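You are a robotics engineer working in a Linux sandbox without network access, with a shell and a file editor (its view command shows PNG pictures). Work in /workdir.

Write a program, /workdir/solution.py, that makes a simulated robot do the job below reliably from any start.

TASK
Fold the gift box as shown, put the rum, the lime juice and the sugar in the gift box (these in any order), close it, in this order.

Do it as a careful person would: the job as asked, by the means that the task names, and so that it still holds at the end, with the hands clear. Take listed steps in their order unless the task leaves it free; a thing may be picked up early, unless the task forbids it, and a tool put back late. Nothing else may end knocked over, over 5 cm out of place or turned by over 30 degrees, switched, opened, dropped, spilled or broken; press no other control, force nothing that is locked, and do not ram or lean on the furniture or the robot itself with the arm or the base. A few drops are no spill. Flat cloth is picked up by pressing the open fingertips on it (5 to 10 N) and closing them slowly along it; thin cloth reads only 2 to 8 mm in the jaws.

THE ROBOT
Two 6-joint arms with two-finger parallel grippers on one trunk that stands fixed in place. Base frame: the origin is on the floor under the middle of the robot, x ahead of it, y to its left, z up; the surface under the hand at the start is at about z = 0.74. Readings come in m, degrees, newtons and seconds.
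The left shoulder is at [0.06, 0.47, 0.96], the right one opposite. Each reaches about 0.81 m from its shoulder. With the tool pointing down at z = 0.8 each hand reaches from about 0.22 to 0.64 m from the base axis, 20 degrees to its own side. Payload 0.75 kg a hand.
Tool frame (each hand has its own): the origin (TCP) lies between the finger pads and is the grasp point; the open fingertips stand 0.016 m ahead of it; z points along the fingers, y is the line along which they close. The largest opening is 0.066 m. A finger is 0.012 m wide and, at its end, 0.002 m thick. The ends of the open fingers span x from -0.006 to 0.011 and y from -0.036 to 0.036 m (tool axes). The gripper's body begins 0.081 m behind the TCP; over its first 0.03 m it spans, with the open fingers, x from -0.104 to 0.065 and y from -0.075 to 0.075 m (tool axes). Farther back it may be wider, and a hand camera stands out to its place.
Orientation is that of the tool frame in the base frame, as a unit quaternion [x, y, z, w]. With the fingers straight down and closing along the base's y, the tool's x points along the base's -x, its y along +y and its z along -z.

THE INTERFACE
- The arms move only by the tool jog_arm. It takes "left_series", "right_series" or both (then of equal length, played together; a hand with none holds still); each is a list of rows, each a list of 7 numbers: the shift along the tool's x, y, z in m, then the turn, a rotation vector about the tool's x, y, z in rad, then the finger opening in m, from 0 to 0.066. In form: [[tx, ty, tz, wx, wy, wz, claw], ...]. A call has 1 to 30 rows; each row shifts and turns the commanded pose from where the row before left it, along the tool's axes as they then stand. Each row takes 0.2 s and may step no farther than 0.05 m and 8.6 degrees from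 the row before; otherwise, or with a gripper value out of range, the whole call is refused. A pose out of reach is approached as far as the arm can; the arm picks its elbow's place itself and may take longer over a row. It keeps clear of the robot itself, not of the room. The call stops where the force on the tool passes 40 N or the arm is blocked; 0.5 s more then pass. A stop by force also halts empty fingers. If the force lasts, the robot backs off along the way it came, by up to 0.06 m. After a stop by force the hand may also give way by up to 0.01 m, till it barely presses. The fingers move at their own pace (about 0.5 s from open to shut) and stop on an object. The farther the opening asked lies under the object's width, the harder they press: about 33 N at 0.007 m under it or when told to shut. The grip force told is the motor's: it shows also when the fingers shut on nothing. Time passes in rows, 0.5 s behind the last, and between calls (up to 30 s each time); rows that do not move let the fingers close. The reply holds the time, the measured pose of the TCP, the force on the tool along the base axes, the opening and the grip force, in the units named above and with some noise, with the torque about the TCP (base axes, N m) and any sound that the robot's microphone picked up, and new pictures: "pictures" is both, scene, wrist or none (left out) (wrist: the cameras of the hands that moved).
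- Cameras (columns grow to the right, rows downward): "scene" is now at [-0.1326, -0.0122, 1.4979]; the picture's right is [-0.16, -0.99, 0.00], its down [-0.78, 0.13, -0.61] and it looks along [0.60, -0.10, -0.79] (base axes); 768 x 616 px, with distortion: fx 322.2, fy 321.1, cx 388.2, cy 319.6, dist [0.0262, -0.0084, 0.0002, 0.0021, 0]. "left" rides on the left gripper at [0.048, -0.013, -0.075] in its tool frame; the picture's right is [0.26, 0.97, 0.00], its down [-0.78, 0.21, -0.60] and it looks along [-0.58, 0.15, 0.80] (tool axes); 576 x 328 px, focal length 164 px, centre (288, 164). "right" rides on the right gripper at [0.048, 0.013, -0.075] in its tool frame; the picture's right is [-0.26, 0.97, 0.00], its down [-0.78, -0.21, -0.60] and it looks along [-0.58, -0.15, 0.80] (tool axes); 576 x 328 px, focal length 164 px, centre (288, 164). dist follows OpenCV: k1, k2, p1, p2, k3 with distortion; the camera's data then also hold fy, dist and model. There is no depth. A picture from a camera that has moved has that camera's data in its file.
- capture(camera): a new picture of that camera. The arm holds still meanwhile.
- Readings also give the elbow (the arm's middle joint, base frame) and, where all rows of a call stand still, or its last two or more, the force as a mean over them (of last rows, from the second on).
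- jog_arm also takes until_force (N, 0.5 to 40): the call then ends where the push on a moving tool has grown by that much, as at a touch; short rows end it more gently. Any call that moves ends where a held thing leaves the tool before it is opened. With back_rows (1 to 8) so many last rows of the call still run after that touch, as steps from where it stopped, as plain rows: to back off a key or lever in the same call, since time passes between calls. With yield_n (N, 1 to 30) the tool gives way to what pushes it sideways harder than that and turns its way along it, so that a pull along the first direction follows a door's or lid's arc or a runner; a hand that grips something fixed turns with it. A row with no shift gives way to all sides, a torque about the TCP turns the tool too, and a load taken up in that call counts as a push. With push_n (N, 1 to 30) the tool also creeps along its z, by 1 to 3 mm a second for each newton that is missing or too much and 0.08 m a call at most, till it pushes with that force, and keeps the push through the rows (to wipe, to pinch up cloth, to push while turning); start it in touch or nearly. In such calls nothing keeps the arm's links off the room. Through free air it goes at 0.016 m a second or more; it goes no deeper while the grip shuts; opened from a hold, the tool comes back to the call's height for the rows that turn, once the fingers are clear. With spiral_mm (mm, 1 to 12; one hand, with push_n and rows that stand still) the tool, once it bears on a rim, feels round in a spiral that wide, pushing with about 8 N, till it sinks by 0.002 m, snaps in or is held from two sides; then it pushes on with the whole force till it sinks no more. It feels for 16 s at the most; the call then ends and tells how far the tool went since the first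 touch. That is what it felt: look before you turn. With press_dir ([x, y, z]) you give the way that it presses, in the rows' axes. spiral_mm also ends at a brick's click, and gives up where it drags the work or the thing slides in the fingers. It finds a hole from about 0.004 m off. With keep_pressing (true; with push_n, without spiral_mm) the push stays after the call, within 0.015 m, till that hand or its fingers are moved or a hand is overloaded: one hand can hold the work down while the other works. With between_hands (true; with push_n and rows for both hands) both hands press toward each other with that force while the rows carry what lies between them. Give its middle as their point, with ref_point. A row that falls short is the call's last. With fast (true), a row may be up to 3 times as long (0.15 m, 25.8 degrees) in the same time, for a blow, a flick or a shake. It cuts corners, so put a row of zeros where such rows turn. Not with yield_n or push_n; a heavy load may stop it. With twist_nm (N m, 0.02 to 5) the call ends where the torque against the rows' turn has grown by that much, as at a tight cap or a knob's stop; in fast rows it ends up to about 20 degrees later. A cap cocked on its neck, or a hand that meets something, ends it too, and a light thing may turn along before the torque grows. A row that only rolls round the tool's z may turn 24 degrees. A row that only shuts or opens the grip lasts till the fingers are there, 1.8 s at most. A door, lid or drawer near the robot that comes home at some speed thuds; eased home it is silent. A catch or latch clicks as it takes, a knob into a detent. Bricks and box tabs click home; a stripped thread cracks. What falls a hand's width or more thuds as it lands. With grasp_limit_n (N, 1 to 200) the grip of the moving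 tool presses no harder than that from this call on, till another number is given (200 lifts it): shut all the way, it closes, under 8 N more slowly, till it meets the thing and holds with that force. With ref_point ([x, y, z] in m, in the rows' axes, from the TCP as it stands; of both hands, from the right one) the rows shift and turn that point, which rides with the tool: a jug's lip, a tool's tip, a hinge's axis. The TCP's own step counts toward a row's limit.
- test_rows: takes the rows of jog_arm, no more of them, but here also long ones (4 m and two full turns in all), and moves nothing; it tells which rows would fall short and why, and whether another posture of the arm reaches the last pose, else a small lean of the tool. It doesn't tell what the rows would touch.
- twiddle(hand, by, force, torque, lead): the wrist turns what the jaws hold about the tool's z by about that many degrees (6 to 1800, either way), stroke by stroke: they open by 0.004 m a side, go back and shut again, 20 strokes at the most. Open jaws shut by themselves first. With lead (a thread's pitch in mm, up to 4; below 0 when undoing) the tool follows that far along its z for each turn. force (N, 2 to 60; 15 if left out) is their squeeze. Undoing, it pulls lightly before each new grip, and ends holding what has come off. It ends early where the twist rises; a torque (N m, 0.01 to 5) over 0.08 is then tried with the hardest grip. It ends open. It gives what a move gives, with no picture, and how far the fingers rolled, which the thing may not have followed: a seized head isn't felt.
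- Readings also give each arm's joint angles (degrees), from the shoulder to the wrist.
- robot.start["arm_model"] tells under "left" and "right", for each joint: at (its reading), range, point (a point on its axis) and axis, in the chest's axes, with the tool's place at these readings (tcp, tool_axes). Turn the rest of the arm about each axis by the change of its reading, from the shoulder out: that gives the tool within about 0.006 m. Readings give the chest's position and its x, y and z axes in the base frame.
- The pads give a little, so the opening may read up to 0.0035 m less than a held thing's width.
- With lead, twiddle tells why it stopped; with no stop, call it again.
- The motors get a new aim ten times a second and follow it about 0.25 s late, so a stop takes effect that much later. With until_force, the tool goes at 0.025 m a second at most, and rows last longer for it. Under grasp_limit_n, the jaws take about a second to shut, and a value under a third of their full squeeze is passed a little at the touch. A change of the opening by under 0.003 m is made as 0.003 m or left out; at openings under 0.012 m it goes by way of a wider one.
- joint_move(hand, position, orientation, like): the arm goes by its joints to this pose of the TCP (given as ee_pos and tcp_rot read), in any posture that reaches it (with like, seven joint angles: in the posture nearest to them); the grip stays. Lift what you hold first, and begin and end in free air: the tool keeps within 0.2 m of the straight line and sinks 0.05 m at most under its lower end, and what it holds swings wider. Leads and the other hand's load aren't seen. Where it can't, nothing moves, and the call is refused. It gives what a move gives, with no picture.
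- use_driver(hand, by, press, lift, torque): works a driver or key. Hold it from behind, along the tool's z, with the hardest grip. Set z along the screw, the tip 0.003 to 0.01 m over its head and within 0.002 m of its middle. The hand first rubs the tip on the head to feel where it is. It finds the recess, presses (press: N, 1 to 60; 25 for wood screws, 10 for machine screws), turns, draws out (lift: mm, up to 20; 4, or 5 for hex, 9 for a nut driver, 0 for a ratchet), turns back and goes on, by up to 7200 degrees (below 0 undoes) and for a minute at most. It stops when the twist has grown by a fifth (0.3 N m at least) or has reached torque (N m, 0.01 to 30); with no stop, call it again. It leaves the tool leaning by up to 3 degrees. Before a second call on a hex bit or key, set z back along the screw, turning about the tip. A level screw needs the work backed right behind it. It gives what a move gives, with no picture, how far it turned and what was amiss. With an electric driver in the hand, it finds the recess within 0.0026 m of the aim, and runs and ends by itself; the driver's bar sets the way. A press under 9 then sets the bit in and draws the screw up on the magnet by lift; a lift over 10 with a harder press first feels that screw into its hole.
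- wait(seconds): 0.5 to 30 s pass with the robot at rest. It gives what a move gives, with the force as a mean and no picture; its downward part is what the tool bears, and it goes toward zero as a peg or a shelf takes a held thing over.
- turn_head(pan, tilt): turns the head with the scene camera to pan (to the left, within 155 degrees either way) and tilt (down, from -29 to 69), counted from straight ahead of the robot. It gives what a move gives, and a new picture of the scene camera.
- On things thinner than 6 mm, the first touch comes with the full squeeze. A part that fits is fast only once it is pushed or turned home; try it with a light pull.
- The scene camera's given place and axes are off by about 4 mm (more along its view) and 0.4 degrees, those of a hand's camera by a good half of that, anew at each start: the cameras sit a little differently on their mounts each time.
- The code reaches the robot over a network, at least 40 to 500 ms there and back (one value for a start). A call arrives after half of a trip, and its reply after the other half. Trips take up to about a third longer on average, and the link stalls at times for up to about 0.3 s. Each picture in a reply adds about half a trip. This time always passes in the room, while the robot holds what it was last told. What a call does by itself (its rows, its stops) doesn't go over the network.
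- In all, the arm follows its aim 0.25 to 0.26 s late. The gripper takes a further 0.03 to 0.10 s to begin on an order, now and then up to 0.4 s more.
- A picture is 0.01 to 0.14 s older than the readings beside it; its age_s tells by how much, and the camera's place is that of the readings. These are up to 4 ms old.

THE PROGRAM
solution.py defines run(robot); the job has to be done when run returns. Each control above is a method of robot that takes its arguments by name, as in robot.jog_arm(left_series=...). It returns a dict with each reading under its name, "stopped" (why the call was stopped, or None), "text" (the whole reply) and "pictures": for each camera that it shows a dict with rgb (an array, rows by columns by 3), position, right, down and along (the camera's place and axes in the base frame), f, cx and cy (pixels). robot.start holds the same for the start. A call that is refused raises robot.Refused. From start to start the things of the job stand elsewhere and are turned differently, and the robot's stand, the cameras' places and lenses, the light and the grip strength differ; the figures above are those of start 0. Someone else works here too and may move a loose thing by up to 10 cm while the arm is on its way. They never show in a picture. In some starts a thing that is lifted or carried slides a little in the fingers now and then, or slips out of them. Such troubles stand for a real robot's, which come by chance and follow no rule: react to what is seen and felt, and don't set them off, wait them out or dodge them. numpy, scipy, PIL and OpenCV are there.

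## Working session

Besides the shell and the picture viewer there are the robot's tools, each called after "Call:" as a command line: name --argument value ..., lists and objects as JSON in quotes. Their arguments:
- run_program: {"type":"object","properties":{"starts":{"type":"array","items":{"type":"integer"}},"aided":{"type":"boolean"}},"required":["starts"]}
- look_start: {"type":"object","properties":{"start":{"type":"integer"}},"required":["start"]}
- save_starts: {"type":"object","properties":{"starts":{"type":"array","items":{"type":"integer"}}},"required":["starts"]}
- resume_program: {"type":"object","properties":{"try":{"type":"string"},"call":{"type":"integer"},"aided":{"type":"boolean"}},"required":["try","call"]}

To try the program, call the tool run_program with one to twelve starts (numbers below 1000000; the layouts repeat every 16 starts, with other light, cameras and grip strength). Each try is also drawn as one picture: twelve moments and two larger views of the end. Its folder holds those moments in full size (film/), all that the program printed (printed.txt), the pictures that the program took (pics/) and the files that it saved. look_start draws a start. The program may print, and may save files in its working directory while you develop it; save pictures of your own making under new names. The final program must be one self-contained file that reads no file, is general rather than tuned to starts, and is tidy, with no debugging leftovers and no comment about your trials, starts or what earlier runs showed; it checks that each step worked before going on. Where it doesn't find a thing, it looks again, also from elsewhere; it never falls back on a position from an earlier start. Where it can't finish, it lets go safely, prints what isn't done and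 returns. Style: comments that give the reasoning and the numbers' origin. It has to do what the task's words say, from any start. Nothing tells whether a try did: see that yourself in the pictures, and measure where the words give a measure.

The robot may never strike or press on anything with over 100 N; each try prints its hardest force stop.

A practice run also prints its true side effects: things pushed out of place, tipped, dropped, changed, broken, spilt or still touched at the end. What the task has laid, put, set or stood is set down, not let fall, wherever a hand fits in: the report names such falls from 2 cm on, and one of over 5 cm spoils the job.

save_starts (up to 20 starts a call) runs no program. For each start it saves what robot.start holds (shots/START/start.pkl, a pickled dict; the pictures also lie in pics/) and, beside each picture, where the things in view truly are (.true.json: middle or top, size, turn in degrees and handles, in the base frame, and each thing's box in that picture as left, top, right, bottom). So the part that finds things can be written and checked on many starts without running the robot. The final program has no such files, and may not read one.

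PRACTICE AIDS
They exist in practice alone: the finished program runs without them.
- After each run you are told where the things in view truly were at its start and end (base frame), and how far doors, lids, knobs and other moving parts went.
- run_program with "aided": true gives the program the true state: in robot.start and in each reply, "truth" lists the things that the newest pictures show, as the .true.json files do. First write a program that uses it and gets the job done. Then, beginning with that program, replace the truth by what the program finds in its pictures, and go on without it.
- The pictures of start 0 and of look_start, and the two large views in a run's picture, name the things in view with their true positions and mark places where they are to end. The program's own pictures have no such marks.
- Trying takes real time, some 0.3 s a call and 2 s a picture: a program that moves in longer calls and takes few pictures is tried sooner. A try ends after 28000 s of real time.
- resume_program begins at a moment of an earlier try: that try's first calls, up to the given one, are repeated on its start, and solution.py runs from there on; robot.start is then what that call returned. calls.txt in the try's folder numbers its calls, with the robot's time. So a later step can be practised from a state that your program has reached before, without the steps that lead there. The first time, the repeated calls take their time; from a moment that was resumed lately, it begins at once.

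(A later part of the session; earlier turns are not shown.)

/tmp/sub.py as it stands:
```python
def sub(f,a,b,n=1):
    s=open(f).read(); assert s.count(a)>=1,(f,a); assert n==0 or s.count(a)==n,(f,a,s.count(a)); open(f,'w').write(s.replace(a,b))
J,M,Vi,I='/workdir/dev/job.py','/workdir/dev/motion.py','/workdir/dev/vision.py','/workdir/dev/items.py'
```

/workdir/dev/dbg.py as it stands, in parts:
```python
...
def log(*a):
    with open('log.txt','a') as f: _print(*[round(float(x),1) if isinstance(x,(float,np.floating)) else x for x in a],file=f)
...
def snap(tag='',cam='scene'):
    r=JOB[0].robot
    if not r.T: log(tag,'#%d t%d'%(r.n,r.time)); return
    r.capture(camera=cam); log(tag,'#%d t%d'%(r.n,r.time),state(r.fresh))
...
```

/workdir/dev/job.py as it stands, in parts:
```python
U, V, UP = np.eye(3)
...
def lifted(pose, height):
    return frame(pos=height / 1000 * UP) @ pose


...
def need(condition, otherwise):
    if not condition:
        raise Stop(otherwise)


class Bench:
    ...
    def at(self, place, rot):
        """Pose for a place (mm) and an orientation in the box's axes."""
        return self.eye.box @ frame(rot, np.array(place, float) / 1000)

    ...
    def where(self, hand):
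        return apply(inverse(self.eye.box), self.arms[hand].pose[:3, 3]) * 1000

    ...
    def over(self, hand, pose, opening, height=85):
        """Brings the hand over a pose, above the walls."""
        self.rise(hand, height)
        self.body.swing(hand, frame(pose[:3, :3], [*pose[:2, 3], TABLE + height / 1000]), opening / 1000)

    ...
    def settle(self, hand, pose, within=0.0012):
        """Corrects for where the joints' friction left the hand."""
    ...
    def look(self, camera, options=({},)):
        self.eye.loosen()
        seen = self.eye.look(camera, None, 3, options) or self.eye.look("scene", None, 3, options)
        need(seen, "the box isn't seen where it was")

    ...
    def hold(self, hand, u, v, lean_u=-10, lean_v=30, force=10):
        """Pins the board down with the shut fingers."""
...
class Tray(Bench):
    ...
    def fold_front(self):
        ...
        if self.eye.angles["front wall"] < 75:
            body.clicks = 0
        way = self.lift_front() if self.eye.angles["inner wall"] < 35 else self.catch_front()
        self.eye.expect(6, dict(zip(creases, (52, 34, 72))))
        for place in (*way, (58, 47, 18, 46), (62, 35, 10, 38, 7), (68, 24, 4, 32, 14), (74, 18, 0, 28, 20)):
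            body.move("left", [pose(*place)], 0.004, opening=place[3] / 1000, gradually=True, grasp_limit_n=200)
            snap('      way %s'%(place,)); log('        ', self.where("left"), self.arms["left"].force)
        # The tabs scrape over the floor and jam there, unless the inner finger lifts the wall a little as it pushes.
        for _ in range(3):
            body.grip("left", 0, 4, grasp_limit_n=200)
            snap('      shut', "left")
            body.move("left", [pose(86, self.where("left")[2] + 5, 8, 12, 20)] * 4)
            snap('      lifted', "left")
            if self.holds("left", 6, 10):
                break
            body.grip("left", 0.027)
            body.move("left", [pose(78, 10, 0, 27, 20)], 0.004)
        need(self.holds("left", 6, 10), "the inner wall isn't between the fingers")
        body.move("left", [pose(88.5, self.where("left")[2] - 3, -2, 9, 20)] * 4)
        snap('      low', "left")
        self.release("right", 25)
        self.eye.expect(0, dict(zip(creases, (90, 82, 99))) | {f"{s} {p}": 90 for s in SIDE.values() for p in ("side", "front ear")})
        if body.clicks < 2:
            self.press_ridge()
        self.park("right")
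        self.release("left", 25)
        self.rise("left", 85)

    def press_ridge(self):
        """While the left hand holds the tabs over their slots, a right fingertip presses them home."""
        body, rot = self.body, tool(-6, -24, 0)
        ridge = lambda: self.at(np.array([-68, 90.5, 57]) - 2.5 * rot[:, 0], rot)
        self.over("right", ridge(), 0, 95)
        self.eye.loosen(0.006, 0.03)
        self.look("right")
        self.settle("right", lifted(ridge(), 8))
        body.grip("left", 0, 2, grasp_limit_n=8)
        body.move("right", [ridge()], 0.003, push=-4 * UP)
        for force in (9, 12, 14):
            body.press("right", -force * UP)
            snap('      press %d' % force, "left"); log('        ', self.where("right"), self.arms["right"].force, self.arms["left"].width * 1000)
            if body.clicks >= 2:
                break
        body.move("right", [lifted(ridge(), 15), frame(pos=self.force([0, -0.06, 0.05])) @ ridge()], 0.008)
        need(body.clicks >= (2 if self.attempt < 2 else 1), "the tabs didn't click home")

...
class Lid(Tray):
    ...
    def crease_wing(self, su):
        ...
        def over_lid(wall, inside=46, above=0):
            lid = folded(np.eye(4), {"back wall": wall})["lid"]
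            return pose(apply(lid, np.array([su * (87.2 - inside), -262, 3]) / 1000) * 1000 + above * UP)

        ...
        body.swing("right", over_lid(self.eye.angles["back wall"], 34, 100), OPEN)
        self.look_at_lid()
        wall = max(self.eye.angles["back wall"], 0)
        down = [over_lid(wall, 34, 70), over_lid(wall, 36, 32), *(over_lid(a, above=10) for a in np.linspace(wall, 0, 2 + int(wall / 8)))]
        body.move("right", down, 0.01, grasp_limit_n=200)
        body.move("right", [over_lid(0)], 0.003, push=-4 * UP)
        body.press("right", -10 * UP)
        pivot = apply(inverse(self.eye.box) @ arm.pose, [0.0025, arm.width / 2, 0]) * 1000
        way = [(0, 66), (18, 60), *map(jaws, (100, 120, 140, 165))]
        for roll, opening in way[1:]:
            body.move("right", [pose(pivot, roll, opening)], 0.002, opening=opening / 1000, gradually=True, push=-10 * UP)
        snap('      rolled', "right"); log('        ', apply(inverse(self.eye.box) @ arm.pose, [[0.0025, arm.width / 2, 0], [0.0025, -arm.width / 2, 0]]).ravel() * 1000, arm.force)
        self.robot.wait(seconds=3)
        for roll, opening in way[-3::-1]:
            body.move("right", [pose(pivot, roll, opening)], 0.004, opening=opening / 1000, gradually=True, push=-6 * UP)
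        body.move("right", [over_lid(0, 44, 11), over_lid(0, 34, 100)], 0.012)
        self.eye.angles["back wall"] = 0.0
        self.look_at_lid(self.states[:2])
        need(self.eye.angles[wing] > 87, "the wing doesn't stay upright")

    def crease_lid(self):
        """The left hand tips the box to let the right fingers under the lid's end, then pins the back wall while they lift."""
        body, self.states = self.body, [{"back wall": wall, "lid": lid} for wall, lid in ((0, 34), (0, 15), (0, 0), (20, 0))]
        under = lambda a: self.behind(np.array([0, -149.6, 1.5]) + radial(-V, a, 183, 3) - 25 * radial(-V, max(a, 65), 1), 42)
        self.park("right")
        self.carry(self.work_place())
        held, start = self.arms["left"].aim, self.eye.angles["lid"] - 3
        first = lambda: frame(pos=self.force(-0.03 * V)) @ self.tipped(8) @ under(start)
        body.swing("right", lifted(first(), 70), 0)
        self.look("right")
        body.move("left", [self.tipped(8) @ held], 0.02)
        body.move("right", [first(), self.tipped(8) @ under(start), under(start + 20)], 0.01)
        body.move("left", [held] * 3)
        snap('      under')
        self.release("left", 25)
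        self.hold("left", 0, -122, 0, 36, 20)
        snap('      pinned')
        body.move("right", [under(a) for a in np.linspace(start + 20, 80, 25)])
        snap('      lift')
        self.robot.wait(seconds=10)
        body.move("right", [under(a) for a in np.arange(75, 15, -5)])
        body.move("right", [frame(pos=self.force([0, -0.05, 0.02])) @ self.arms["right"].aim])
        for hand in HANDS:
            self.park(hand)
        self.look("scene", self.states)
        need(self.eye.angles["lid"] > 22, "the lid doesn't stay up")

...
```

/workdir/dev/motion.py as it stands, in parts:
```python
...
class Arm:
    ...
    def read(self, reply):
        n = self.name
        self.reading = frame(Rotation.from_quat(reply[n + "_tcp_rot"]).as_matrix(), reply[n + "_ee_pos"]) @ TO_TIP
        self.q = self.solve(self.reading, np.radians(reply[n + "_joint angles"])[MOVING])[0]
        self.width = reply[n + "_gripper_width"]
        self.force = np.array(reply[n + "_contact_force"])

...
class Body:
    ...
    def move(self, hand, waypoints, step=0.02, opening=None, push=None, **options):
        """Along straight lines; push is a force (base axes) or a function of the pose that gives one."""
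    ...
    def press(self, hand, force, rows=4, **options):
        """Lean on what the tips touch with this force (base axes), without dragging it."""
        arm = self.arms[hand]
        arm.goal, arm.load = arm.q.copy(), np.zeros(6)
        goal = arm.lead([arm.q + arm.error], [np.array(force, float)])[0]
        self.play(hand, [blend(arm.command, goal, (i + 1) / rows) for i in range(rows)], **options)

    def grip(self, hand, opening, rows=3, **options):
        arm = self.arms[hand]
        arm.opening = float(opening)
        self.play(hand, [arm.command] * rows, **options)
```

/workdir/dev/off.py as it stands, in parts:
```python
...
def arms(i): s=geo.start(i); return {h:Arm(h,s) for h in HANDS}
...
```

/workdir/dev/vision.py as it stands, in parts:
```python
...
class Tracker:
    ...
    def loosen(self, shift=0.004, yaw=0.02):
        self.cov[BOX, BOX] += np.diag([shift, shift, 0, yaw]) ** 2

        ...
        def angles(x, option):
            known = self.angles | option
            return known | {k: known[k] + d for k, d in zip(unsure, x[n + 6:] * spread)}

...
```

Call:
run_program --starts '[100,2,9,13]' --aided true

```text
start 100: the program ran to its end; ended at 2032 s after 908 calls; force stops 2, the hardest at 40 N; side effects: none; picture: runs/106_start100/film.png
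truly, at the start (base frame, m): gift box middle [0.353, 0.116, 0.741], turned -160.0 degrees; rum middle [0.667, 0.346, 0.751], turned 132.0 degrees; gift box inside top [0.354, 0.115, 0.743], turned -160.0 degrees; lime juice middle [0.549, -0.358, 0.75], turned 116.0 degrees; sugar middle [0.424, -0.318, 0.751], turned -66.0 degrees; gift box right side middle [0.242, 0.076, 0.741], turned to 0.0 degrees (shut 90.0, open 0.0); gift box back wall middle [0.396, 0.001, 0.741], turned to -0.0 degrees (shut 90.0, open 0.0); gift box front wall middle [0.311, 0.232, 0.741], turned to -0.0 degrees (shut 90.0, open 0.0); gift box right lid wing middle [0.336, -0.151, 0.741], turned to 0.0 degrees (shut 90.0, open 0.0); gift box left side middle [0.465, 0.157, 0.741], turned to 0.0 degrees (shut 90.0, open 0.0); gift box right back ear middle [0.284, -0.039, 0.741], turned to 0.0 degrees (shut 90.0, open 0.0); gift box wall top middle [0.301, 0.26, 0.741], turned to -0.0 degrees (shut 90.0, open 0.0); gift box right front ear middle [0.201, 0.191, 0.741], turned to -0.0 degrees (shut 90.0, open 0.0); gift box lid middle [0.436, -0.11, 0.741], turned to 0.0 degrees (shut 90.0, open 0.0); gift box left back ear middle [0.506, 0.042, 0.741], turned to 0.0 degrees (shut 90.0, open 0.0); gift box left front ear middle [0.423, 0.272, 0.741], turned to -0.0 degrees (shut 90.0, open 0.0)
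truly, at the end (base frame, m): gift box inside top [0.367, 0.071, 0.743], turned -180.0 degrees; gift box wall top middle [0.366, 0.166, 0.795], turned to 83.2 degrees (shut 90.0, open 0.0); gift box front wall middle [0.366, 0.169, 0.768], turned to 89.5 degrees (shut 90.0, open 0.0); gift box inner wall middle [0.366, 0.162, 0.769], turned to 96.0 degrees (shut 90.0, open 0.0); gift box lid flap middle [0.366, 0.158, 0.766], turned to 86.5 degrees (shut 90.0, open 0.0); gift box lid middle [0.367, 0.066, 0.791], turned to 93.4 degrees (shut 90.0, open 0.0); gift box right side middle [0.276, 0.072, 0.768], turned to 90.9 degrees (shut 90.0, open 0.0); gift box right lid wing middle [0.282, 0.068, 0.77], turned to 96.1 degrees (shut 90.0, open 0.0); gift box left side middle [0.459, 0.073, 0.768], turned to 89.6 degrees (shut 90.0, open 0.0)
truly, parts that move: gift box right side turns from 90 (shut) to 0 (open) degrees: 0 at the start, 0 to 161.4 on the way, 90.9 at the end; gift box back wall turns from 90 (shut) to 0 (open) degrees: -0 at the start, -3.1 to 90.8 on the way, 88.6 at the end; gift box front wall turns from 90 (shut) to 0 (open) degrees: -0 at the start, -0.1 to 90.5 on the way, 89.5 at the end; gift box right lid wing turns from 90 (shut) to 0 (open) degrees: 0 at the start, 0 to 163.8 on the way, 96.1 at the end; gift box left side turns from 90 (shut) to 0 (open) degrees: 0 at the start, -0.1 to 160.8 on the way, 89.6 at the end; gift box right back ear turns from 90 (shut) to 0 (open) degrees: 0 at the start, -78.8 to 172 on the way, 89.5 at the end; gift box wall top turns from 90 (shut) to 0 (open) degrees: -0 at the start, -0 to 97.6 on the way, 83.2 at the end; gift box right front ear turns from 90 (shut) to 0 (open) degrees: -0 at the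 start, -78.9 to 163.1 on the way, 89.6 at the end
clear the table: the sugar isn't under the hand
crease the lid: stopped in row 4 (left hand): the force on the tool passed its limit at 40 N (the readings are
crease the lid: stopped in row 4 (left hand): the force on the tool passed its limit at 40 N (the readings are

start 2: the program ran to its end; ended at 1626 s after 793 calls; force stops 0; side effects: none; picture: runs/106_start2/film.png
truly, at the start (base frame, m): gift box middle [0.467, 0.046, 0.741], turned -170.0 degrees; rum middle [0.461, 0.421, 0.751], turned 130.0 degrees; gift box inside top [0.467, 0.044, 0.743], turned -170.0 degrees; lime juice middle [0.501, -0.428, 0.75], turned -160.0 degrees; sugar middle [0.352, -0.358, 0.751], turned 93.0 degrees; gift box right front ear middle [0.329, 0.146, 0.741], turned to -0.0 degrees (shut 90.0, open 0.0); gift box right lid wing middle [0.403, -0.214, 0.741], turned to 0.0 degrees (shut 90.0, open 0.0); gift box right side middle [0.351, 0.025, 0.741], turned to 0.0 degrees (shut 90.0, open 0.0); gift box right back ear middle [0.372, -0.096, 0.741], turned to 0.0 degrees (shut 90.0, open 0.0); gift box lid middle [0.509, -0.192, 0.741], turned to 0.0 degrees (shut 90.0, open 0.0); gift box front wall middle [0.446, 0.167, 0.741], turned to -0.0 degrees (shut 90.0, open 0.0); gift box wall top middle [0.44, 0.196, 0.741], turned to -0.0 degrees (shut 90.0, open 0.0); gift box inner wall middle [0.435, 0.225, 0.741], turned to -0.0 degrees (shut 90.0, open 0.0); gift box lid flap middle [0.528, -0.304, 0.741], turned to 0.0 degrees (shut 90.0, open 0.0); gift box back wall middle [0.488, -0.076, 0.741], turned to -0.0 degrees (shut 90.0, open 0.0); gift box left lid wing middle [0.616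, -0.177, 0.741], turned to 0.0 degrees (shut 90.0, open 0.0)
truly, at the end (base frame, m): gift box inside top [0.375, 0.065, 0.743], turned -180.0 degrees; gift box wall top middle [0.375, 0.16, 0.795], turned to 83.1 degrees (shut 90.0, open 0.0); gift box front wall middle [0.375, 0.163, 0.768], turned to 89.5 degrees (shut 90.0, open 0.0); gift box inner wall middle [0.375, 0.156, 0.769], turned to 96.0 degrees (shut 90.0, open 0.0); gift box lid flap middle [0.375, 0.152, 0.768], turned to 86.7 degrees (shut 90.0, open 0.0); gift box lid middle [0.375, 0.06, 0.792], turned to 93.2 degrees (shut 90.0, open 0.0); gift box right side middle [0.284, 0.067, 0.768], turned to 90.7 degrees (shut 90.0, open 0.0); gift box left side middle [0.467, 0.067, 0.768], turned to 89.6 degrees (shut 90.0, open 0.0); gift box back wall middle [0.375, -0.031, 0.768], turned to 88.1 degrees (shut 90.0, open 0.0)
truly, parts that move: gift box right front ear turns from 90 (shut) to 0 (open) degrees: -0 at the start, -78 to 162.9 on the way, 89.6 at the end; gift box right lid wing turns from 90 (shut) to 0 (open) degrees: 0 at the start, 0 to 164.9 on the way, 98 at the end; gift box right side turns from 90 (shut) to 0 (open) degrees: 0 at the start, 0 to 160.9 on the way, 90.7 at the end; gift box right back ear turns from 90 (shut) to 0 (open) degrees: 0 at the start, -77.9 to 172 on the way, 94.2 at the end; gift box lid turns from 90 (shut) to 0 (open) degrees: 0 at the start, -3.5 to 93.3 on the way, 93.2 at the end; gift box front wall turns from 90 (shut) to 0 (open) degrees: -0 at the start, -0.1 to 90.5 on the way, 89.5 at the end; gift box wall top turns from 90 (shut) to 0 (open) degrees: -0 at the start, -0 to 97.8 on the way, 83.1 at the end; gift box inner wall turns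 from 90 (shut) to 0 (open) degrees: -0 at the start, -0 to 110 on the way, 96 at the end
crease the near wing: the wing doesn't stay upright

start 9: the program ran to its end; ended at 1406 s after 726 calls; force stops 0; side effects: none; picture: runs/106_start9/film.png
truly, at the start (base frame, m): gift box middle [0.406, 0.096, 0.741], turned 180.0 degrees; rum middle [0.667, 0.404, 0.751], turned 123.0 degrees; gift box inside top [0.405, 0.094, 0.743], turned 180.0 degrees; lime juice middle [0.609, -0.444, 0.75], turned 69.0 degrees; sugar middle [0.325, -0.393, 0.751], turned -136.0 degrees; gift box front wall middle [0.406, 0.219, 0.741], turned to -0.0 degrees (shut 90.0, open 0.0); gift box wall top middle [0.407, 0.249, 0.741], turned to -0.0 degrees (shut 90.0, open 0.0); gift box right front ear middle [0.288, 0.219, 0.741], turned to -0.0 degrees (shut 90.0, open 0.0); gift box inner wall middle [0.407, 0.278, 0.741], turned to -0.0 degrees (shut 90.0, open 0.0); gift box right side middle [0.287, 0.097, 0.741], turned to 0.0 degrees (shut 90.0, open 0.0); gift box left front ear middle [0.524, 0.217, 0.741], turned to -0.0 degrees (shut 90.0, open 0.0); gift box right lid wing middle [0.296, -0.148, 0.741], turned to 0.0 degrees (shut 90.0, open 0.0); gift box left side middle [0.524, 0.095, 0.741], turned to 0.0 degrees (shut 90.0, open 0.0); gift box lid middle [0.404, -0.145, 0.741], turned to 0.0 degrees (shut 90.0, open 0.0); gift box right back ear middle [0.287, -0.026, 0.741], turned to 0.0 degrees (shut 90.0, open 0.0); gift box back wall middle [0.405, -0.027, 0.741], turned to -0.0 degrees (shut 90.0, open 0.0)
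truly, at the end (base frame, m): gift box inside top [0.363, 0.066, 0.743], turned -180.0 degrees; gift box wall top middle [0.363, 0.161, 0.795], turned to 82.8 degrees (shut 90.0, open 0.0); gift box front wall middle [0.363, 0.164, 0.768], turned to 89.5 degrees (shut 90.0, open 0.0); gift box inner wall middle [0.363, 0.157, 0.769], turned to 96.4 degrees (shut 90.0, open 0.0); gift box lid flap middle [0.363, 0.153, 0.766], turned to 87.4 degrees (shut 90.0, open 0.0); gift box lid middle [0.363, 0.062, 0.791], turned to 92.7 degrees (shut 90.0, open 0.0); gift box right side middle [0.272, 0.067, 0.768], turned to 89.5 degrees (shut 90.0, open 0.0); gift box right lid wing middle [0.278, 0.064, 0.77], turned to 94.6 degrees (shut 90.0, open 0.0); gift box left side middle [0.455, 0.068, 0.768], turned to 89.5 degrees (shut 90.0, open 0.0); gift box back wall middle [0.364, -0.029, 0.768], turned to 89.3 degrees (shut 90.0, open 0.0)
truly, parts that move: gift box front wall turns from 90 (shut) to 0 (open) degrees: -0 at the start, -0.1 to 90.5 on the way, 89.5 at the end; gift box wall top turns from 90 (shut) to 0 (open) degrees: -0 at the start, -0 to 97.6 on the way, 82.8 at the end; gift box right front ear turns from 90 (shut) to 0 (open) degrees: -0 at the start, -78.9 to 162.6 on the way, 90 at the end; gift box inner wall turns from 90 (shut) to 0 (open) degrees: -0 at the start, -0 to 110.2 on the way, 96.4 at the end; gift box right side turns from 90 (shut) to 0 (open) degrees: 0 at the start, 0 to 161.4 on the way, 89.5 at the end; gift box left front ear turns from 90 (shut) to 0 (open) degrees: -0 at the start, -76.6 to 161.9 on the way, 89.9 at the end; gift box right lid wing turns from 90 (shut) to 0 (open) degrees: 0 at the start, -0.4 to 163.1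 on the way, 94.6 at the end; gift box left side turns from 90 (shut) to 0 (open) degrees: 0 at the start, 0 to 160.6 on the way, 89.5 at the end

start 13: the program ran to its end; ended at 1511 s after 849 calls; force stops 1, the hardest at 40 N; side effects: none; picture: runs/106_start13/film.png
truly, at the start (base frame, m): gift box middle [0.405, 0.076, 0.741], turned 163.0 degrees; rum middle [0.378, 0.393, 0.751], turned 42.0 degrees; gift box inside top [0.405, 0.075, 0.743], turned 163.0 degrees; lime juice middle [0.505, -0.307, 0.75], turned 105.0 degrees; sugar middle [0.287, -0.418, 0.751], turned 164.0 degrees; gift box right side middle [0.292, 0.11, 0.741], turned to 0.0 degrees (shut 90.0, open 0.0); gift box lid middle [0.337, -0.155, 0.741], turned to 0.0 degrees (shut 90.0, open 0.0); gift box right back ear middle [0.257, -0.008, 0.741], turned to 0.0 degrees (shut 90.0, open 0.0); gift box lid flap middle [0.304, -0.264, 0.741], turned to 0.0 degrees (shut 90.0, open 0.0); gift box right lid wing middle [0.232, -0.128, 0.741], turned to 0.0 degrees (shut 90.0, open 0.0); gift box left lid wing middle [0.439, -0.189, 0.741], turned to 0.0 degrees (shut 90.0, open 0.0); gift box back wall middle [0.37, -0.042, 0.741], turned to -0.0 degrees (shut 90.0, open 0.0); gift box right front ear middle [0.327, 0.227, 0.741], turned to -0.0 degrees (shut 90.0, open 0.0); gift box left back ear middle [0.484, -0.075, 0.741], turned to 0.0 degrees (shut 90.0, open 0.0); gift box front wall middle [0.44, 0.195, 0.741], turned to -0.0 degrees (shut 90.0, open 0.0); gift box wall top middle [0.449, 0.223, 0.741], turned to -0.0 degrees (shut 90.0, open 0.0)
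truly, at the end (base frame, m): gift box inside top [0.36, 0.07, 0.743], turned -179.0 degrees; gift box wall top middle [0.358, 0.165, 0.795], turned to 81.3 degrees (shut 90.0, open 0.0); gift box front wall middle [0.358, 0.168, 0.768], turned to 89.5 degrees (shut 90.0, open 0.0); gift box inner wall middle [0.358, 0.161, 0.769], turned to 97.8 degrees (shut 90.0, open 0.0); gift box lid flap middle [0.358, 0.157, 0.766], turned to 86.6 degrees (shut 90.0, open 0.0); gift box lid middle [0.36, 0.065, 0.791], turned to 93.4 degrees (shut 90.0, open 0.0); gift box right side middle [0.269, 0.069, 0.768], turned to 90.3 degrees (shut 90.0, open 0.0); gift box right lid wing middle [0.275, 0.066, 0.77], turned to 93.5 degrees (shut 90.0, open 0.0); gift box left side middle [0.452, 0.073, 0.768], turned to 89.5 degrees (shut 90.0, open 0.0); gift box back wall middle [0.362, -0.026, 0.768], turned to 88.7 degrees (shut 90.0, open 0.0)
truly, parts that move: gift box right side turns from 90 (shut) to 0 (open) degrees: 0 at the start, 0 to 161.4 on the way, 90.3 at the end; gift box lid turns from 90 (shut) to 0 (open) degrees: 0 at the start, -2.4 to 93.4 on the way, 93.4 at the end; gift box right back ear turns from 90 (shut) to 0 (open) degrees: 0 at the start, -78.9 to 172 on the way, 91.4 at the end; gift box lid flap turns from 90 (shut) to 0 (open) degrees: 0 at the start, -10.9 to 140.3 on the way, 86.6 at the end; gift box right lid wing turns from 90 (shut) to 0 (open) degrees: 0 at the start, 0 to 163.4 on the way, 93.5 at the end; gift box left lid wing turns from 90 (shut) to 0 (open) degrees: 0 at the start, -0.3 to 163.2 on the way, 93.1 at the end; gift box back wall turns from 90 (shut) to 0 (open) degrees: -0 at the start, -2.9 to 90.9 on the way, 88.7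 at the end; gift box right front ear turns from 90 (shut) to 0 (open) degrees: -0 at the start, -78.9 to 164.8 on the way, 89.6 at the end
fold the front wall: stopped in row 3 (right hand): the force on the tool passed its limit at 40 N (the readin
```

```bash
cd /workdir; for s in 100 2 9 13; do echo "#### $s"; sed -n '/== 10 /,/== 19 /p' runs/106_start$s/log.txt | grep -v -E 'width|item |station|touch| in #|tipped' | cut -c1-150; done | head -230
```

```text
#### 100
== 10 raise the back wall
      look #531 right 270 293 3.3 True err [-6.7 -1.7] 0.5 | box(367 74 742 y-1 t0) | est/true 
      up #539 t1180 IW99 BW91 box(367 74 760 y0 t10)
         [ 2.4 -0.1  2.7] [ -6.8 -15.6   4.9] [-6.9 17.1 -0.1]
      look #546 scene 292 363 1.7 True err [-3.8 -0.8] -0.4 | LID-1 BW37 box(362 71 742 y-1 t0) | est/true 
   end #547 t1218 box(362 70 742 y-1 t0)
== 11 fold the far wing
      look #549 right 313 328 1.1 True err [-5.  -2.5] 0.3 | box(363 70 742 y-1 t0) | est/true 
   end #557 t1247 fW75 BW35 box(362 69 741 y-1 t0)
== 12 fold the near wing
      look #559 right 370 422 1.7 True err [-4.   1.5] 0.1 |  | est/true 
   end #567 t1276 WT82 nW74
== 13 fold the flap
      look #569 right 227 254 1.0 True err [-6.5 -1.5] -0.1 |  | est/true 
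      swept #582 t1309 FL143 box(362 69 741 y-1 t0)
      look #587 scene 354 397 3.8 True err [-3.7  0.7] 0.1 | FL80 BW4 | est/true FL 74/80
   end #588 t1319 
== 14 crease the far wing
      look #590 right 166 179 0.5 True err [-5.2  2.5] 0.2 |  | est/true FL 74/80
      rolled #599 t1343 fW155 BW0 box(360 68 742 y-2 t0)
         [  38.8 -267.6    3.5   63.4 -267.5   10.3] [-1.7 -3.5 15.7]
      look #606 right 157 179 0.7 True err [-4.4  1.7] 0.7 | fW91 box(359 69 741 y-3 t0) | est/true FL 74/80
   end #607 t1356 
== 15 crease the near wing
      look #610 right 59 64 0.5 True err [-3.1  2.3] -0.1 | box(360 69 741 y-2 t0) | est/true FL 74/80
      rolled #619 t1384 nW164 box(360 69 742 y-2 t0)
         [ -46.3 -266.     3.5  -64.6 -265.9   10. ] [ 5.   5.8 14.1]
      look #626 right 65 76 0.5 True err [-4.6  4.4] 0.3 | nW96 box(361 69 741 y-2 t0) | est/true FL 73/80
   end #627 t1398 
== 16 crease the lid
      look #633 right 143 150 1.2 True err [-7.3 -1.5] 0.1 | box(368 66 742 y0 t0) | est/true FL 73/80
      under #637 t1420 BW15 box(371 68 743 y1 t1)
      STOP 643 stopped in row 4 (left hand): the force on the tool passed its limit at 40 N (the readings
!! crease the lid: stopped in row 4 (left hand): the force on the tool passed its limit at 40 N (the readings are from after the stop); the commanded 
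   FAILED #644 t1434 LID7 BW5 box(369 73 741 y2 t0)
   FAILED left #645 t1434 
   FAILED right #646 t1434 
      look #656 scene 396 409 1.9 True err [-3.9  1.9] -0.7 | LID0 box(369 74 741 y2 t0) | est/true FL 75/80
      look #658 left 48 50 0.8 True err [-4.7 -0.5] -0.1 |  | est/true FL 75/80
      look #663 right 145 149 0.9 True err [-5.8 -1. ] -0.1 | box(368 69 742 y0 t0) | est/true FL 75/80
      under #667 t1479 BW13 box(369 71 744 y0 t0)
      STOP 673 stopped in row 4 (left hand): the force on the tool passed its limit at 40 N (the readings
!! crease the lid: stopped in row 4 (left hand): the force on the tool passed its limit at 40 N (the readings are from after the stop); the commanded 
   FAILED #674 t1493 LID7 BW4 box(368 73 741 y0 t0)
   FAILED left #675 t1493 
   FAILED right #676 t1493 
      look #686 scene 395 409 0.8 True err [-3.8  1.3] -0.2 | LID1 BW6 box(368 75 741 y0 t0) | est/true FL 75/80
      look #688 left 51 52 0.7 True err [-4.6 -0.8] 0.2 |  | est/true FL 75/80
      look #693 right 145 154 1.0 True err [-6.2 -1.9] -0.4 | box(367 71 742 y1 t0) | est/true FL 75/80
      under #697 t1539 BW17 box(368 71 745 y0 t1)
      pinned #704 t1553 IW97 LID17 BW0 box(368 73 742 y0 t0)
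      lift #706 t1559 LID77 box(367 74 741 y0 t0)
      look #716 scene 425 441 3.3 True err [-4.1 -0.1] -0.4 | LID35 box(363 79 741 y0 t0) | est/true 
   end #717 t1592 
== 17 raise the back wall again
      look #719 left 54 57 0.6 True err [-4.6 -1.1] 0.1 |  | est/true 
      look #724 right 111 149 0.9 True err [-9.6  0.8] 1.2 | box(372 70 742 y0 t0) | est/true 
      up #732 t1630 WT84 BW91 box(373 72 760 y0 t9)
         [ 1.5 -0.5  1.9] [ -7.  -14.2   4.5] [-7.  14.3  1.1]
      look #739 scene 376 408 2.4 True err [-3.6  0.8] 0.3 | LID44 BW50 box(368 70 742 y0 t0) | est/true 
   end #740 t1668 
== 18 turn the box
      look #747 scene 341 380 0.8 True err [-2.2  4.3] 0.3 | box(365 -17 741 y89 t0) | est/true 
   end #748 t1690 
== 19 put in the sugar
#### 2
== 10 raise the back wall
      look #460 right 212 289 1.6 True err [1.2 0.7] 0.1 | box(367 65 743 y0 t0) | est/true 
      up #468 t934 WT82 IW98 BW91 box(370 65 763 y0 t10)
         [1.2 0.5 1.6] [ -7.1 -13.9   4.4] [-7.1 14.9  0.8]
      look #475 scene 333 366 1.5 True err [-1.2  0.2] 0.1 | nS89 LID-1 BW37 box(366 65 743 y0 t1) | est/true 
   end #476 t970 
== 11 fold the far wing
      look #478 right 297 355 0.9 True err [1.7 3.2] 0.0 | box(366 64 743 y0 t1) | est/true 
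   end #486 t997 FL-2 fW74 LID-3 box(367 63 742 y0 t1)
== 12 fold the near wing
      look #488 right 332 419 0.9 True err [-0.1  4.4] 0.8 |  | est/true 
   end #496 t1024 nW74 box(367 64 742 y0 t0)
== 13 fold the flap
      look #498 right 204 254 1.2 True err [0.3 4.8] 0.4 |  | est/true 
      swept #511 t1054 FL146 BW1
      look #516 scene 378 386 1.1 True err [-1.2  1.1] 0.9 | FL81 BW3 | est/true 
   end #517 t1062 
== 14 crease the far wing
      look #519 right 170 180 1.2 True err [0.  6.8] 0.4 |  | est/true 
      rolled #528 t1083 fW154 BW0 box(365 64 742 y-1 t0)
         [  42.9 -268.1    3.3   66.9 -268.    10.2] [-3.1 -4.  16.7]
      look #535 right 196 217 0.9 True err [0.9 8. ] -0.3 | fW90 box(364 64 741 y-1 t0) | est/true fW 96/90
   end #536 t1095 
== 15 crease the near wing
      look #539 right 55 64 1.1 True err [3.3 2.6] 0.4 |  | est/true 
      rolled #548 t1120 nW162 box(364 64 742 y-1 t0)
         [ -43.1 -263.4    3.2  -66.3 -263.4   10.4] [ 4.2  4.9 10.8]
      look #555 right 49 65 0.8 True err [2.6 0.9] 1.0 | nW94 box(365 65 741 y-1 t0) | est/true nW 69/94
!! crease the near wing: the wing doesn't stay upright
   FAILED #556 t1131 
   FAILED left #557 t1131 
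   FAILED right #558 t1131 
      look #569 scene 399 408 0.8 True err [-1.4  1.3] 1.1 |  | est/true 
      look #571 left 49 53 0.7 True err [-1.8  1.8] 1.2 |  | est/true 
      look #575 right 47 53 0.7 True err [-1.  2.] 1.6 | box(365 64 741 y-1 t0) | est/true 
      rolled #584 t1184 nW165 box(365 64 742 y-1 t0)
         [ -46.3 -265.2    3.2  -64.2 -265.2    9.6] [ 4.   3.7 14.7]
      look #591 right 58 67 0.5 True err [-1.  2.] 0.5 | nW98 box(365 65 741 y0 t0) | est/true 
   end #592 t1196 
== 16 crease the lid
      look #598 right 147 151 1.5 True err [-0.3  2. ] -0.0 | BW2 box(374 69 743 y-1 t1) | est/true 
      under #602 t1215 BW14 box(375 69 743 y-1 t1)
      pinned #609 t1227 LID16 BW2 box(376 69 745 y-1 t2)
      lift #611 t1233 LID79 box(375 70 745 y-1 t2)
      look #621 scene 427 438 1.4 True err [-1.4  1.2] 0.5 | LID37 BW0 box(372 74 741 y-1 t0) | est/true 
   end #622 t1263 
== 17 raise the back wall again
      look #624 left 53 54 0.4 True err [-1.8  1.5] 0.7 |  | est/true 
      look #629 right 108 151 1.6 True err [-4.6  8. ] 1.5 | box(374 68 743 y-1 t0) | est/true 
      up #637 t1297 WT84 BW91 box(375 74 759 y0 t9)
         [ 5.2 -0.6  3.4] [ -6.7 -16.8   4.8] [-8.1 17.1 -0.5]
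      look #644 scene 415 441 2.1 True err [-0.6  2.5] 1.3 | LID45 BW51 box(371 68 742 y-1 t0) | est/true 
   end #645 t1334 
== 18 turn the box
      look #652 scene 352 378 1.1 True err [1. 1.] 0.3 | box(371 -21 741 y89 t0) | est/true 
   end #653 t1354 
== 19 put in the sugar
#### 9
== 10 raise the back wall
      look #413 right 235 293 2.9 True err [0.1 5.1] -0.0 | box(359 59 743 y0 t0) | est/true 
      up #421 t788 IW97 LID1 BW91 box(360 63 759 y-1 t10)
         [ 3.3 -2.4  0.8] [ -7.4 -18.1   4.6] [-7.6 17.9  2.5]
      look #428 scene 317 362 2.3 True err [1.1 3.2] 0.6 | LID-1 BW37 box(356 58 741 y-1 t0) | est/true 
   end #429 t824 
== 11 fold the far wing
      look #431 right 280 321 1.5 True err [1.1 0.8] 0.4 |  | est/true 
   end #439 t848 fW75 LID-4 box(356 57 741 y-1 t0)
== 12 fold the near wing
      look #441 right 379 419 1.0 True err [2.2 4.7] 0.7 |  | est/true 
   end #449 t872 FL-6 nW74 LID-2 box(356 56 741 y-1 t0)
== 13 fold the flap
      look #451 right 213 248 1.2 True err [-0.9  0.2] 0.6 |  | est/true FL 0/-6
      swept #464 t901 FL144 BW1 box(356 57 741 y-1 t0)
      look #469 scene 358 391 1.2 True err [1.5 2.1] 0.5 | FL79 BW4 | est/true 
   end #470 t908 
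== 14 crease the far wing
      look #472 right 168 180 1.0 True err [0.6 4.9] 0.2 |  | est/true 
      rolled #481 t929 fW164 LID0 BW0
         [  39.4 -265.5    2.8   62.9 -265.5    9.3] [-2.1 -0.9 19.5]
      look #488 right 166 177 0.6 True err [0.6 3.7] 0.6 | fW95 box(355 57 741 y-2 t0) | est/true 
   end #489 t940 
== 15 crease the near wing
      look #492 right 61 76 0.4 True err [-0.4  3.7] 1.1 |  | est/true 
      rolled #501 t963 nW163
         [ -46.3 -266.4    2.9  -64.4 -266.4    9.6] [ 6.1  4.6 13.4]
      look #508 right 53 65 0.4 True err [-1.   3.7] 0.3 | nW95 box(356 57 741 y-1 t0) | est/true 
   end #509 t975 
== 16 crease the lid
      look #515 right 141 148 0.5 True err [-1.6  0.8] -0.2 | BW2 box(364 70 742 y0 t0) | est/true 
      under #519 t993 BW15 box(364 69 741 y0 t0)
      pinned #526 t1004 LID17 BW1 box(364 69 744 y0 t1)
      lift #528 t1010 LID80 box(363 70 742 y0 t1)
      look #538 scene 426 438 1.5 True err [0.9 2.5] 0.1 | LID37 box(361 74 741 y0 t0) | est/true 
   end #539 t1039 
== 17 raise the back wall again
      look #541 left 50 53 0.4 True err [-0.5  2.4] 0.2 |  | est/true 
      look #546 right 107 142 2.0 True err [-4.1  9.5] 0.4 | box(366 68 742 y0 t0) | est/true 
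      up #554 t1070 FL88 LID35 BW91 box(369 75 757 y0 t9)
         [ 4.8 -3.7  0.6] [ -6.9 -18.9   6.3] [-7.6 20.   0.7]
      look #561 scene 325 380 2.9 True err [1.5 3.9] 0.7 | fS90 LID46 BW51 box(364 67 742 y0 t0) | est/true 
   end #562 t1106 
== 18 turn the box
      look #569 scene 356 373 0.6 True err [ 2.3 -1.1] -0.0 | FL79 box(363 -24 741 y89 t0) | est/true 
   end #570 t1125 
== 19 put in the sugar
#### 13
== 10 raise the back wall
      look #554 right 260 301 1.8 True err [ 1.2 -7.4] -0.1 | box(367 71 747 y1 t1) | est/true 
      up #562 t958 IW99 BW90 box(363 69 759 y1 t10)
         [-1.9  4.5  4.9] [ -6.1 -10.4   3.8] [-7.5  9.9  2.2]
      look #569 scene 320 368 1.7 True err [ 1.2 -1.3] -0.5 | LID-1 BW37 box(362 70 742 y1 t0) | est/true 
   end #570 t992 
== 11 fold the far wing
      look #572 right 292 331 0.7 True err [ 2.2 -3.5] -0.5 |  | est/true 
   end #580 t1016 fW74 box(362 68 741 y1 t0)
== 12 fold the near wing
      look #582 right 357 417 0.9 True err [ 1.1 -0.1] -0.4 |  | est/true 
   end #590 t1039 nW75 BW34 box(362 69 741 y1 t0)
== 13 fold the flap
      look #592 right 214 252 0.5 True err [ 0.8 -2.9] -0.7 |  | est/true 
      swept #605 t1066 FL140 BW1
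      look #610 scene 361 393 1.4 True err [ 0.9 -0.8] -0.3 | FL76 BW6 | est/true 
   end #611 t1073 
== 14 crease the far wing
      look #613 right 151 174 0.9 True err [1.1 3.4] -0.7 |  | est/true 
      rolled #622 t1092 fW163 BW0
         [  40.5 -265.6    2.8   63.4 -265.4    9.3] [-3.5 -3.1 15.6]
      look #629 right 154 176 0.3 True err [1.4 3.8] -1.2 | fW94 box(361 68 741 y1 t0) | est/true 
   end #630 t1103 
== 15 crease the near wing
      look #633 right 59 66 0.8 True err [1.9 2.5] -1.5 |  | est/true fW 100/94
      rolled #642 t1124 nW163
         [ -45.7 -266.1    2.8  -63.8 -266.1    9.2] [ 4.   3.  13.1]
      look #649 right 49 53 0.6 True err [0.3 0.9] -1.1 | nW94 box(362 69 741 y1 t0) | est/true fW 100/94
   end #650 t1135 
== 16 crease the lid
      look #656 right 145 152 0.9 True err [-0.8 -5.1] -0.9 | box(362 69 742 y1 t0) | est/true fW 99/94
      under #660 t1152 WT82 BW12 box(361 74 741 y1 t0)
      pinned #667 t1162 LID12 BW1 box(361 74 744 y1 t1)
      lift #669 t1168 LID75 box(360 75 743 y1 t1)
      look #679 scene 423 437 4.0 True err [ 0.3 -1.8] -0.7 | LID34 box(359 79 741 y1 t0) | est/true 
   end #680 t1196 
== 17 raise the back wall again
      look #682 left 50 55 0.3 True err [ 0.4 -1.2] -0.5 |  | est/true 
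      look #687 right 98 150 0.8 True err [-4.  -1.3] 0.0 | box(362 69 742 y0 t0) | est/true 
      up #695 t1226 BW91 box(366 71 757 y1 t9)
         [0.4 1.5 2.4] [ -5.1 -12.8   3.3] [-9.9 13.2  1.1]
      look #702 scene 365 396 2.5 True err [ 0.2 -2.1] -0.8 | LID43 BW50 box(364 69 741 y1 t0) | est/true 
   end #703 t1261 box(364 68 741 y1 t0)
== 18 turn the box
      look #710 scene 346 381 1.4 True err [-1.8  0.6] -0.8 | BW47 box(359 -20 741 y90 t0) | est/true 
   end #711 t1279 
== 19 put in the sugar
```

```bash
cd /workdir; for s in 100 2 9 13; do echo "#### $s"; sed -n '/== 19 /,$p' runs/106_start$s/log.txt | grep -v -E 'width|item |^ +#|^ +\[|placed|after pick' | sed -E 's/(rum|lime|sugar)\([^)]*\)//g; s/err \[[^]]*\]//' | cut -c1-120 | grep -E 'FL|LID|BW|!!|STOP|=='; done; grep -B14 -A3 STOP runs/106_start13/log.txt | cut -c1-150 | head -60
```

```text
#### 100
== 19 put in the sugar
== 20 put in the lime juice
   after set_down right lime juice #802 t1803 BW48 box(363 -24 741 y90 t0)  
== 21 put in the rum
== 22 close the box
      raised #873 t1964 fBE96 LID65 BW85  
      (24, 156, 38, 66) #878 t1975 fBE94 LID70
      (21, 146, 42, 39) #881 t1978 FL119 LID73
      (9.5, 146, 42, 39) #884 t1983 FL122 LID83
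      (8.5, 146, 20, 45) #887 t1987 FL94 BW90
      (6, 150, 6, 60) #890 t1990 LID85
      (-0.5, 153, 0, 60) #893 t1994 FL89 LID92
      right off #898 t2002 FL87
      look #907 scene 308 349 0.6 True  |  | est/true FL 76/86
#### 2
== 19 put in the sugar
== 20 put in the lime juice
== 21 put in the rum
== 22 close the box
      raised #758 t1568 LID57 BW81
      (24, 156, 38, 66) #763 t1577 fBE93 LID71 BW86
      (21, 146, 42, 39) #766 t1580 FL118 LID74
      (9.5, 146, 42, 39) #769 t1584 LID82 BW90
      (8.5, 146, 20, 45) #772 t1587 FL95
      (6, 150, 6, 60) #775 t1589 LID86
      (-0.5, 153, 0, 60) #778 t1593 FL89 LID92
      right off #783 t1599 FL87
      parked #790 t1613 BW88
      look #792 scene 248 285 0.5 True  |  | est/true FL 79/87
#### 9
== 19 put in the sugar
      look #586 right 69 127 1.9 True  -0.3 | FL96 LID49 BW46  | est/true FL 77/96
   after set_down right sugar #592 t1164 FL80 LID47 BW44 box(363 -25 741 y88 t0) 
      look #594 right 80 87 0.5 True  0.5 |  | est/true BW 50/44
== 20 put in the lime juice
      look #615 right 52 57 0.5 True  0.6 |  | est/true BW 50/44
== 21 put in the rum
== 22 close the box
      look #685 left 98 100 0.3 True  0.4 | LID45 box(363 68 741 y0 t0)    | est/true 
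      raised #691 t1353 fBE96 nBE97 LID61 BW84  
      (24, 156, 38, 66) #696 t1362 LID70 BW86
      (21, 146, 42, 39) #699 t1365 FL115 LID74
      (9.5, 146, 42, 39) #702 t1368 LID84 BW88
      (8.5, 146, 20, 45) #705 t1371 FL94
      (6, 150, 6, 60) #708 t1373 BW90
      (-0.5, 153, 0, 60) #711 t1376 FL89 LID92
      right off #716 t1381 FL87
      look #725 scene 286 312 0.4 True  |  | est/true FL 77/87
#### 13
== 19 put in the sugar
== 20 put in the lime juice
== 21 put in the rum
== 22 close the box
      raised #814 t1462 LID58 BW82 box(360 71 741 y1 t0)  
      (24, 156, 38, 66) #819 t1470 fBE90 nBE91 LID72 BW85
      (21, 146, 42, 39) #822 t1472 FL116 LID74
      (9.5, 146, 42, 39) #825 t1475 LID84 BW88 box(360 71 741 y1 t0) 
      (8.5, 146, 20, 45) #828 t1477 FL94 
      (6, 150, 6, 60) #831 t1479 FL92 LID87
      (-0.5, 153, 0, 60) #834 t1482 FL89 LID92 BW90
      right off #839 t1487 FL87
      look #848 scene 292 330 0.5 True  |  | est/true FL 76/87
         [12.  86.9 18.6] [-8.8  4.   5.7]
      shut #437 t764 WT91 IW71 box(361 69 741 y-1 t0)
      lifted #439 t766 WT70 IW108
      width left 10.2
      shut #443 t770 IW110 box(360 70 742 y0 t0)
      lifted #445 t772 
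      width left 9.5
      width left 9.5
      low #447 t773 WT78 IW102 box(360 70 741 y0 t0)
      look #451 right 34 59 0.9 True err [ 4.3 -3.5] -1.3 | box(362 69 741 y0 t0) | est/true 
      press 9 #458 t786 box(362 68 741 y0 t0)
         [-72.2  69.5  15.5] [3.5 1.6 7.9] 8.7
      press 12 #460 t788 nS88
         [-70.1  65.   10.5] [13.2 25.2 20.7] 8.8
      STOP 461 stopped in row 3 (right hand): the force on the tool passed its limit at 40 N (the reading
!! fold the front wall: stopped in row 3 (right hand): the force on the tool passed its limit at 40 N (the readings are from after the stop); the comm
   FAILED #462 t789 box(359 67 741 y-2 t0)
   FAILED left #463 t789 
```

```bash
cd /workdir; cat > /tmp/e.py <<'EOF'
exec(open('/tmp/sub.py').read())
sub(J,'''self.hold("left", 0, -122, 0, 36, 20)
        snap('      pinned')''','''self.hold("left", 0, -126, 0, 37, 14)
        snap('      pinned'); log('        ', self.where("left"), self.arms["left"].force)''',1)
sub(J,"np.linspace(start + 20, 80, 25)","np.linspace(start + 20, 72, 22)",1)
sub(J,"np.arange(75, 15, -5)","np.arange(70, 10, -5)",1)
sub(J,"((0, 34), (0, 15), (0, 0), (20, 0))","((0, 28), (0, 12), (0, 0), (20, 0))",1)
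sub(J,'need(self.eye.angles["lid"] > 22, "the lid doesn\'t stay up")','need(self.eye.angles["lid"] > 17, "the lid doesn\'t stay up")',1)
sub(J,"(100, 120, 140, 165))]","(100, 120, 140, min(166 + 2 * self.attempt, 172)))]",1)
sub(J,'''[over_lid(0, 44, 11), over_lid(0, 34, 100)], 0.012)''','''[over_lid(0, 44, 11), over_lid(0, 38, 65), over_lid(0, 95, 110)], 0.012)''',1)
sub(J,'''        self.over("right", ridge(), 0, 95)
        self.eye.loosen(0.006, 0.03)
        self.look("right")
        self.settle("right", lifted(ridge(), 8))
        body.grip("left", 0, 2, grasp_limit_n=8)
        body.move("right", [ridge()], 0.003, push=-4 * UP)
        for force in (9, 12, 14):
            body.press("right", -force * UP)
            snap('      press %d' % force, "left"); log('        ', self.where("right"), self.arms["right"].force, self.arms["left"].width * 1000)
            if body.clicks >= 2:
                break
''','''        for _ in range(3):
            self.over("right", ridge(), 0, 95)
            self.eye.loosen(0.006, 0.03)
            self.look("right")
            self.settle("right", lifted(ridge(), 8))
            body.grip("left", 0, 2, grasp_limit_n=8)
            body.move("right", [ridge()], 0.003, push=-4 * UP)
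            for force in (9, 12, 14):
                if body.clicks < 2 and on_ridge():
                    body.press("right", -force * UP)
                    snap('      press %d' % force, "left"); log('        ', self.where("right"), self.arms["right"].force, self.arms["left"].width * 1000)
            if body.clicks >= 2 or on_ridge():
                break
''',1)
sub(J,'''        ridge = lambda: self.at(np.array([-68, 90.5, 57]) - 2.5 * rot[:, 0], rot)
''','''        ridge = lambda: self.at(np.array([-68, 90.5, 57]) - 2.5 * rot[:, 0], rot)
        on_ridge = lambda: self.where("right")[2] > 46
''',1)
EOF
python3 /tmp/e.py; grep -h -A1 'press 9' runs/097_*/log.txt runs/106*/log.txt | grep '^ *\[' | cut -c1-70; grep -h -B1 'press 9' runs/097_*/log.txt runs/106*/log.txt | grep look | cut -c1-80
```

```text
         [-70.4  86.1  53.5] [ 2.2  4.6 19.2] 8.9
         [-69.1  86.1  56.7] [ 1.3  3.2 18. ] 8.9
         [-68.1  86.1  53.1] [ 2.   6.1 18.3] 9.0
         [-67.6  88.4  56.6] [ -5.8 -16.   17.9] 8.9
         [-70.2  87.2  56.4] [ 1.9  3.3 19.6] 9.0
         [-68.   84.   50.4] [ 0.6  2.7 16.4] 8.8
         [-67.8  87.3  58.9] [ 1.8  2.2 19.7] 9.0
         [-69.   85.7  56.6] [ -2.6 -10.3  14.1] 9.0
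         [-72.2  69.5  15.5] [3.5 1.6 7.9] 8.7
         [-69.6  86.6  56.3] [ 8.8 18.7 19.4] 8.7
      look #430 right 41 52 0.5 True err [-1.5 -2.6] -0.5 | box(367 74 741 y3 t0
      look #391 right 39 54 0.5 True err [ 1.3 -0.6] -0.7 | box(362 70 741 y2 t0
      look #407 right 49 78 0.7 True err [-1.9 -0.3] -1.4 | box(367 73 741 y2 t0
      look #451 right 34 59 0.9 True err [ 4.3 -3.5] -1.3 | box(362 69 741 y0 t0
```

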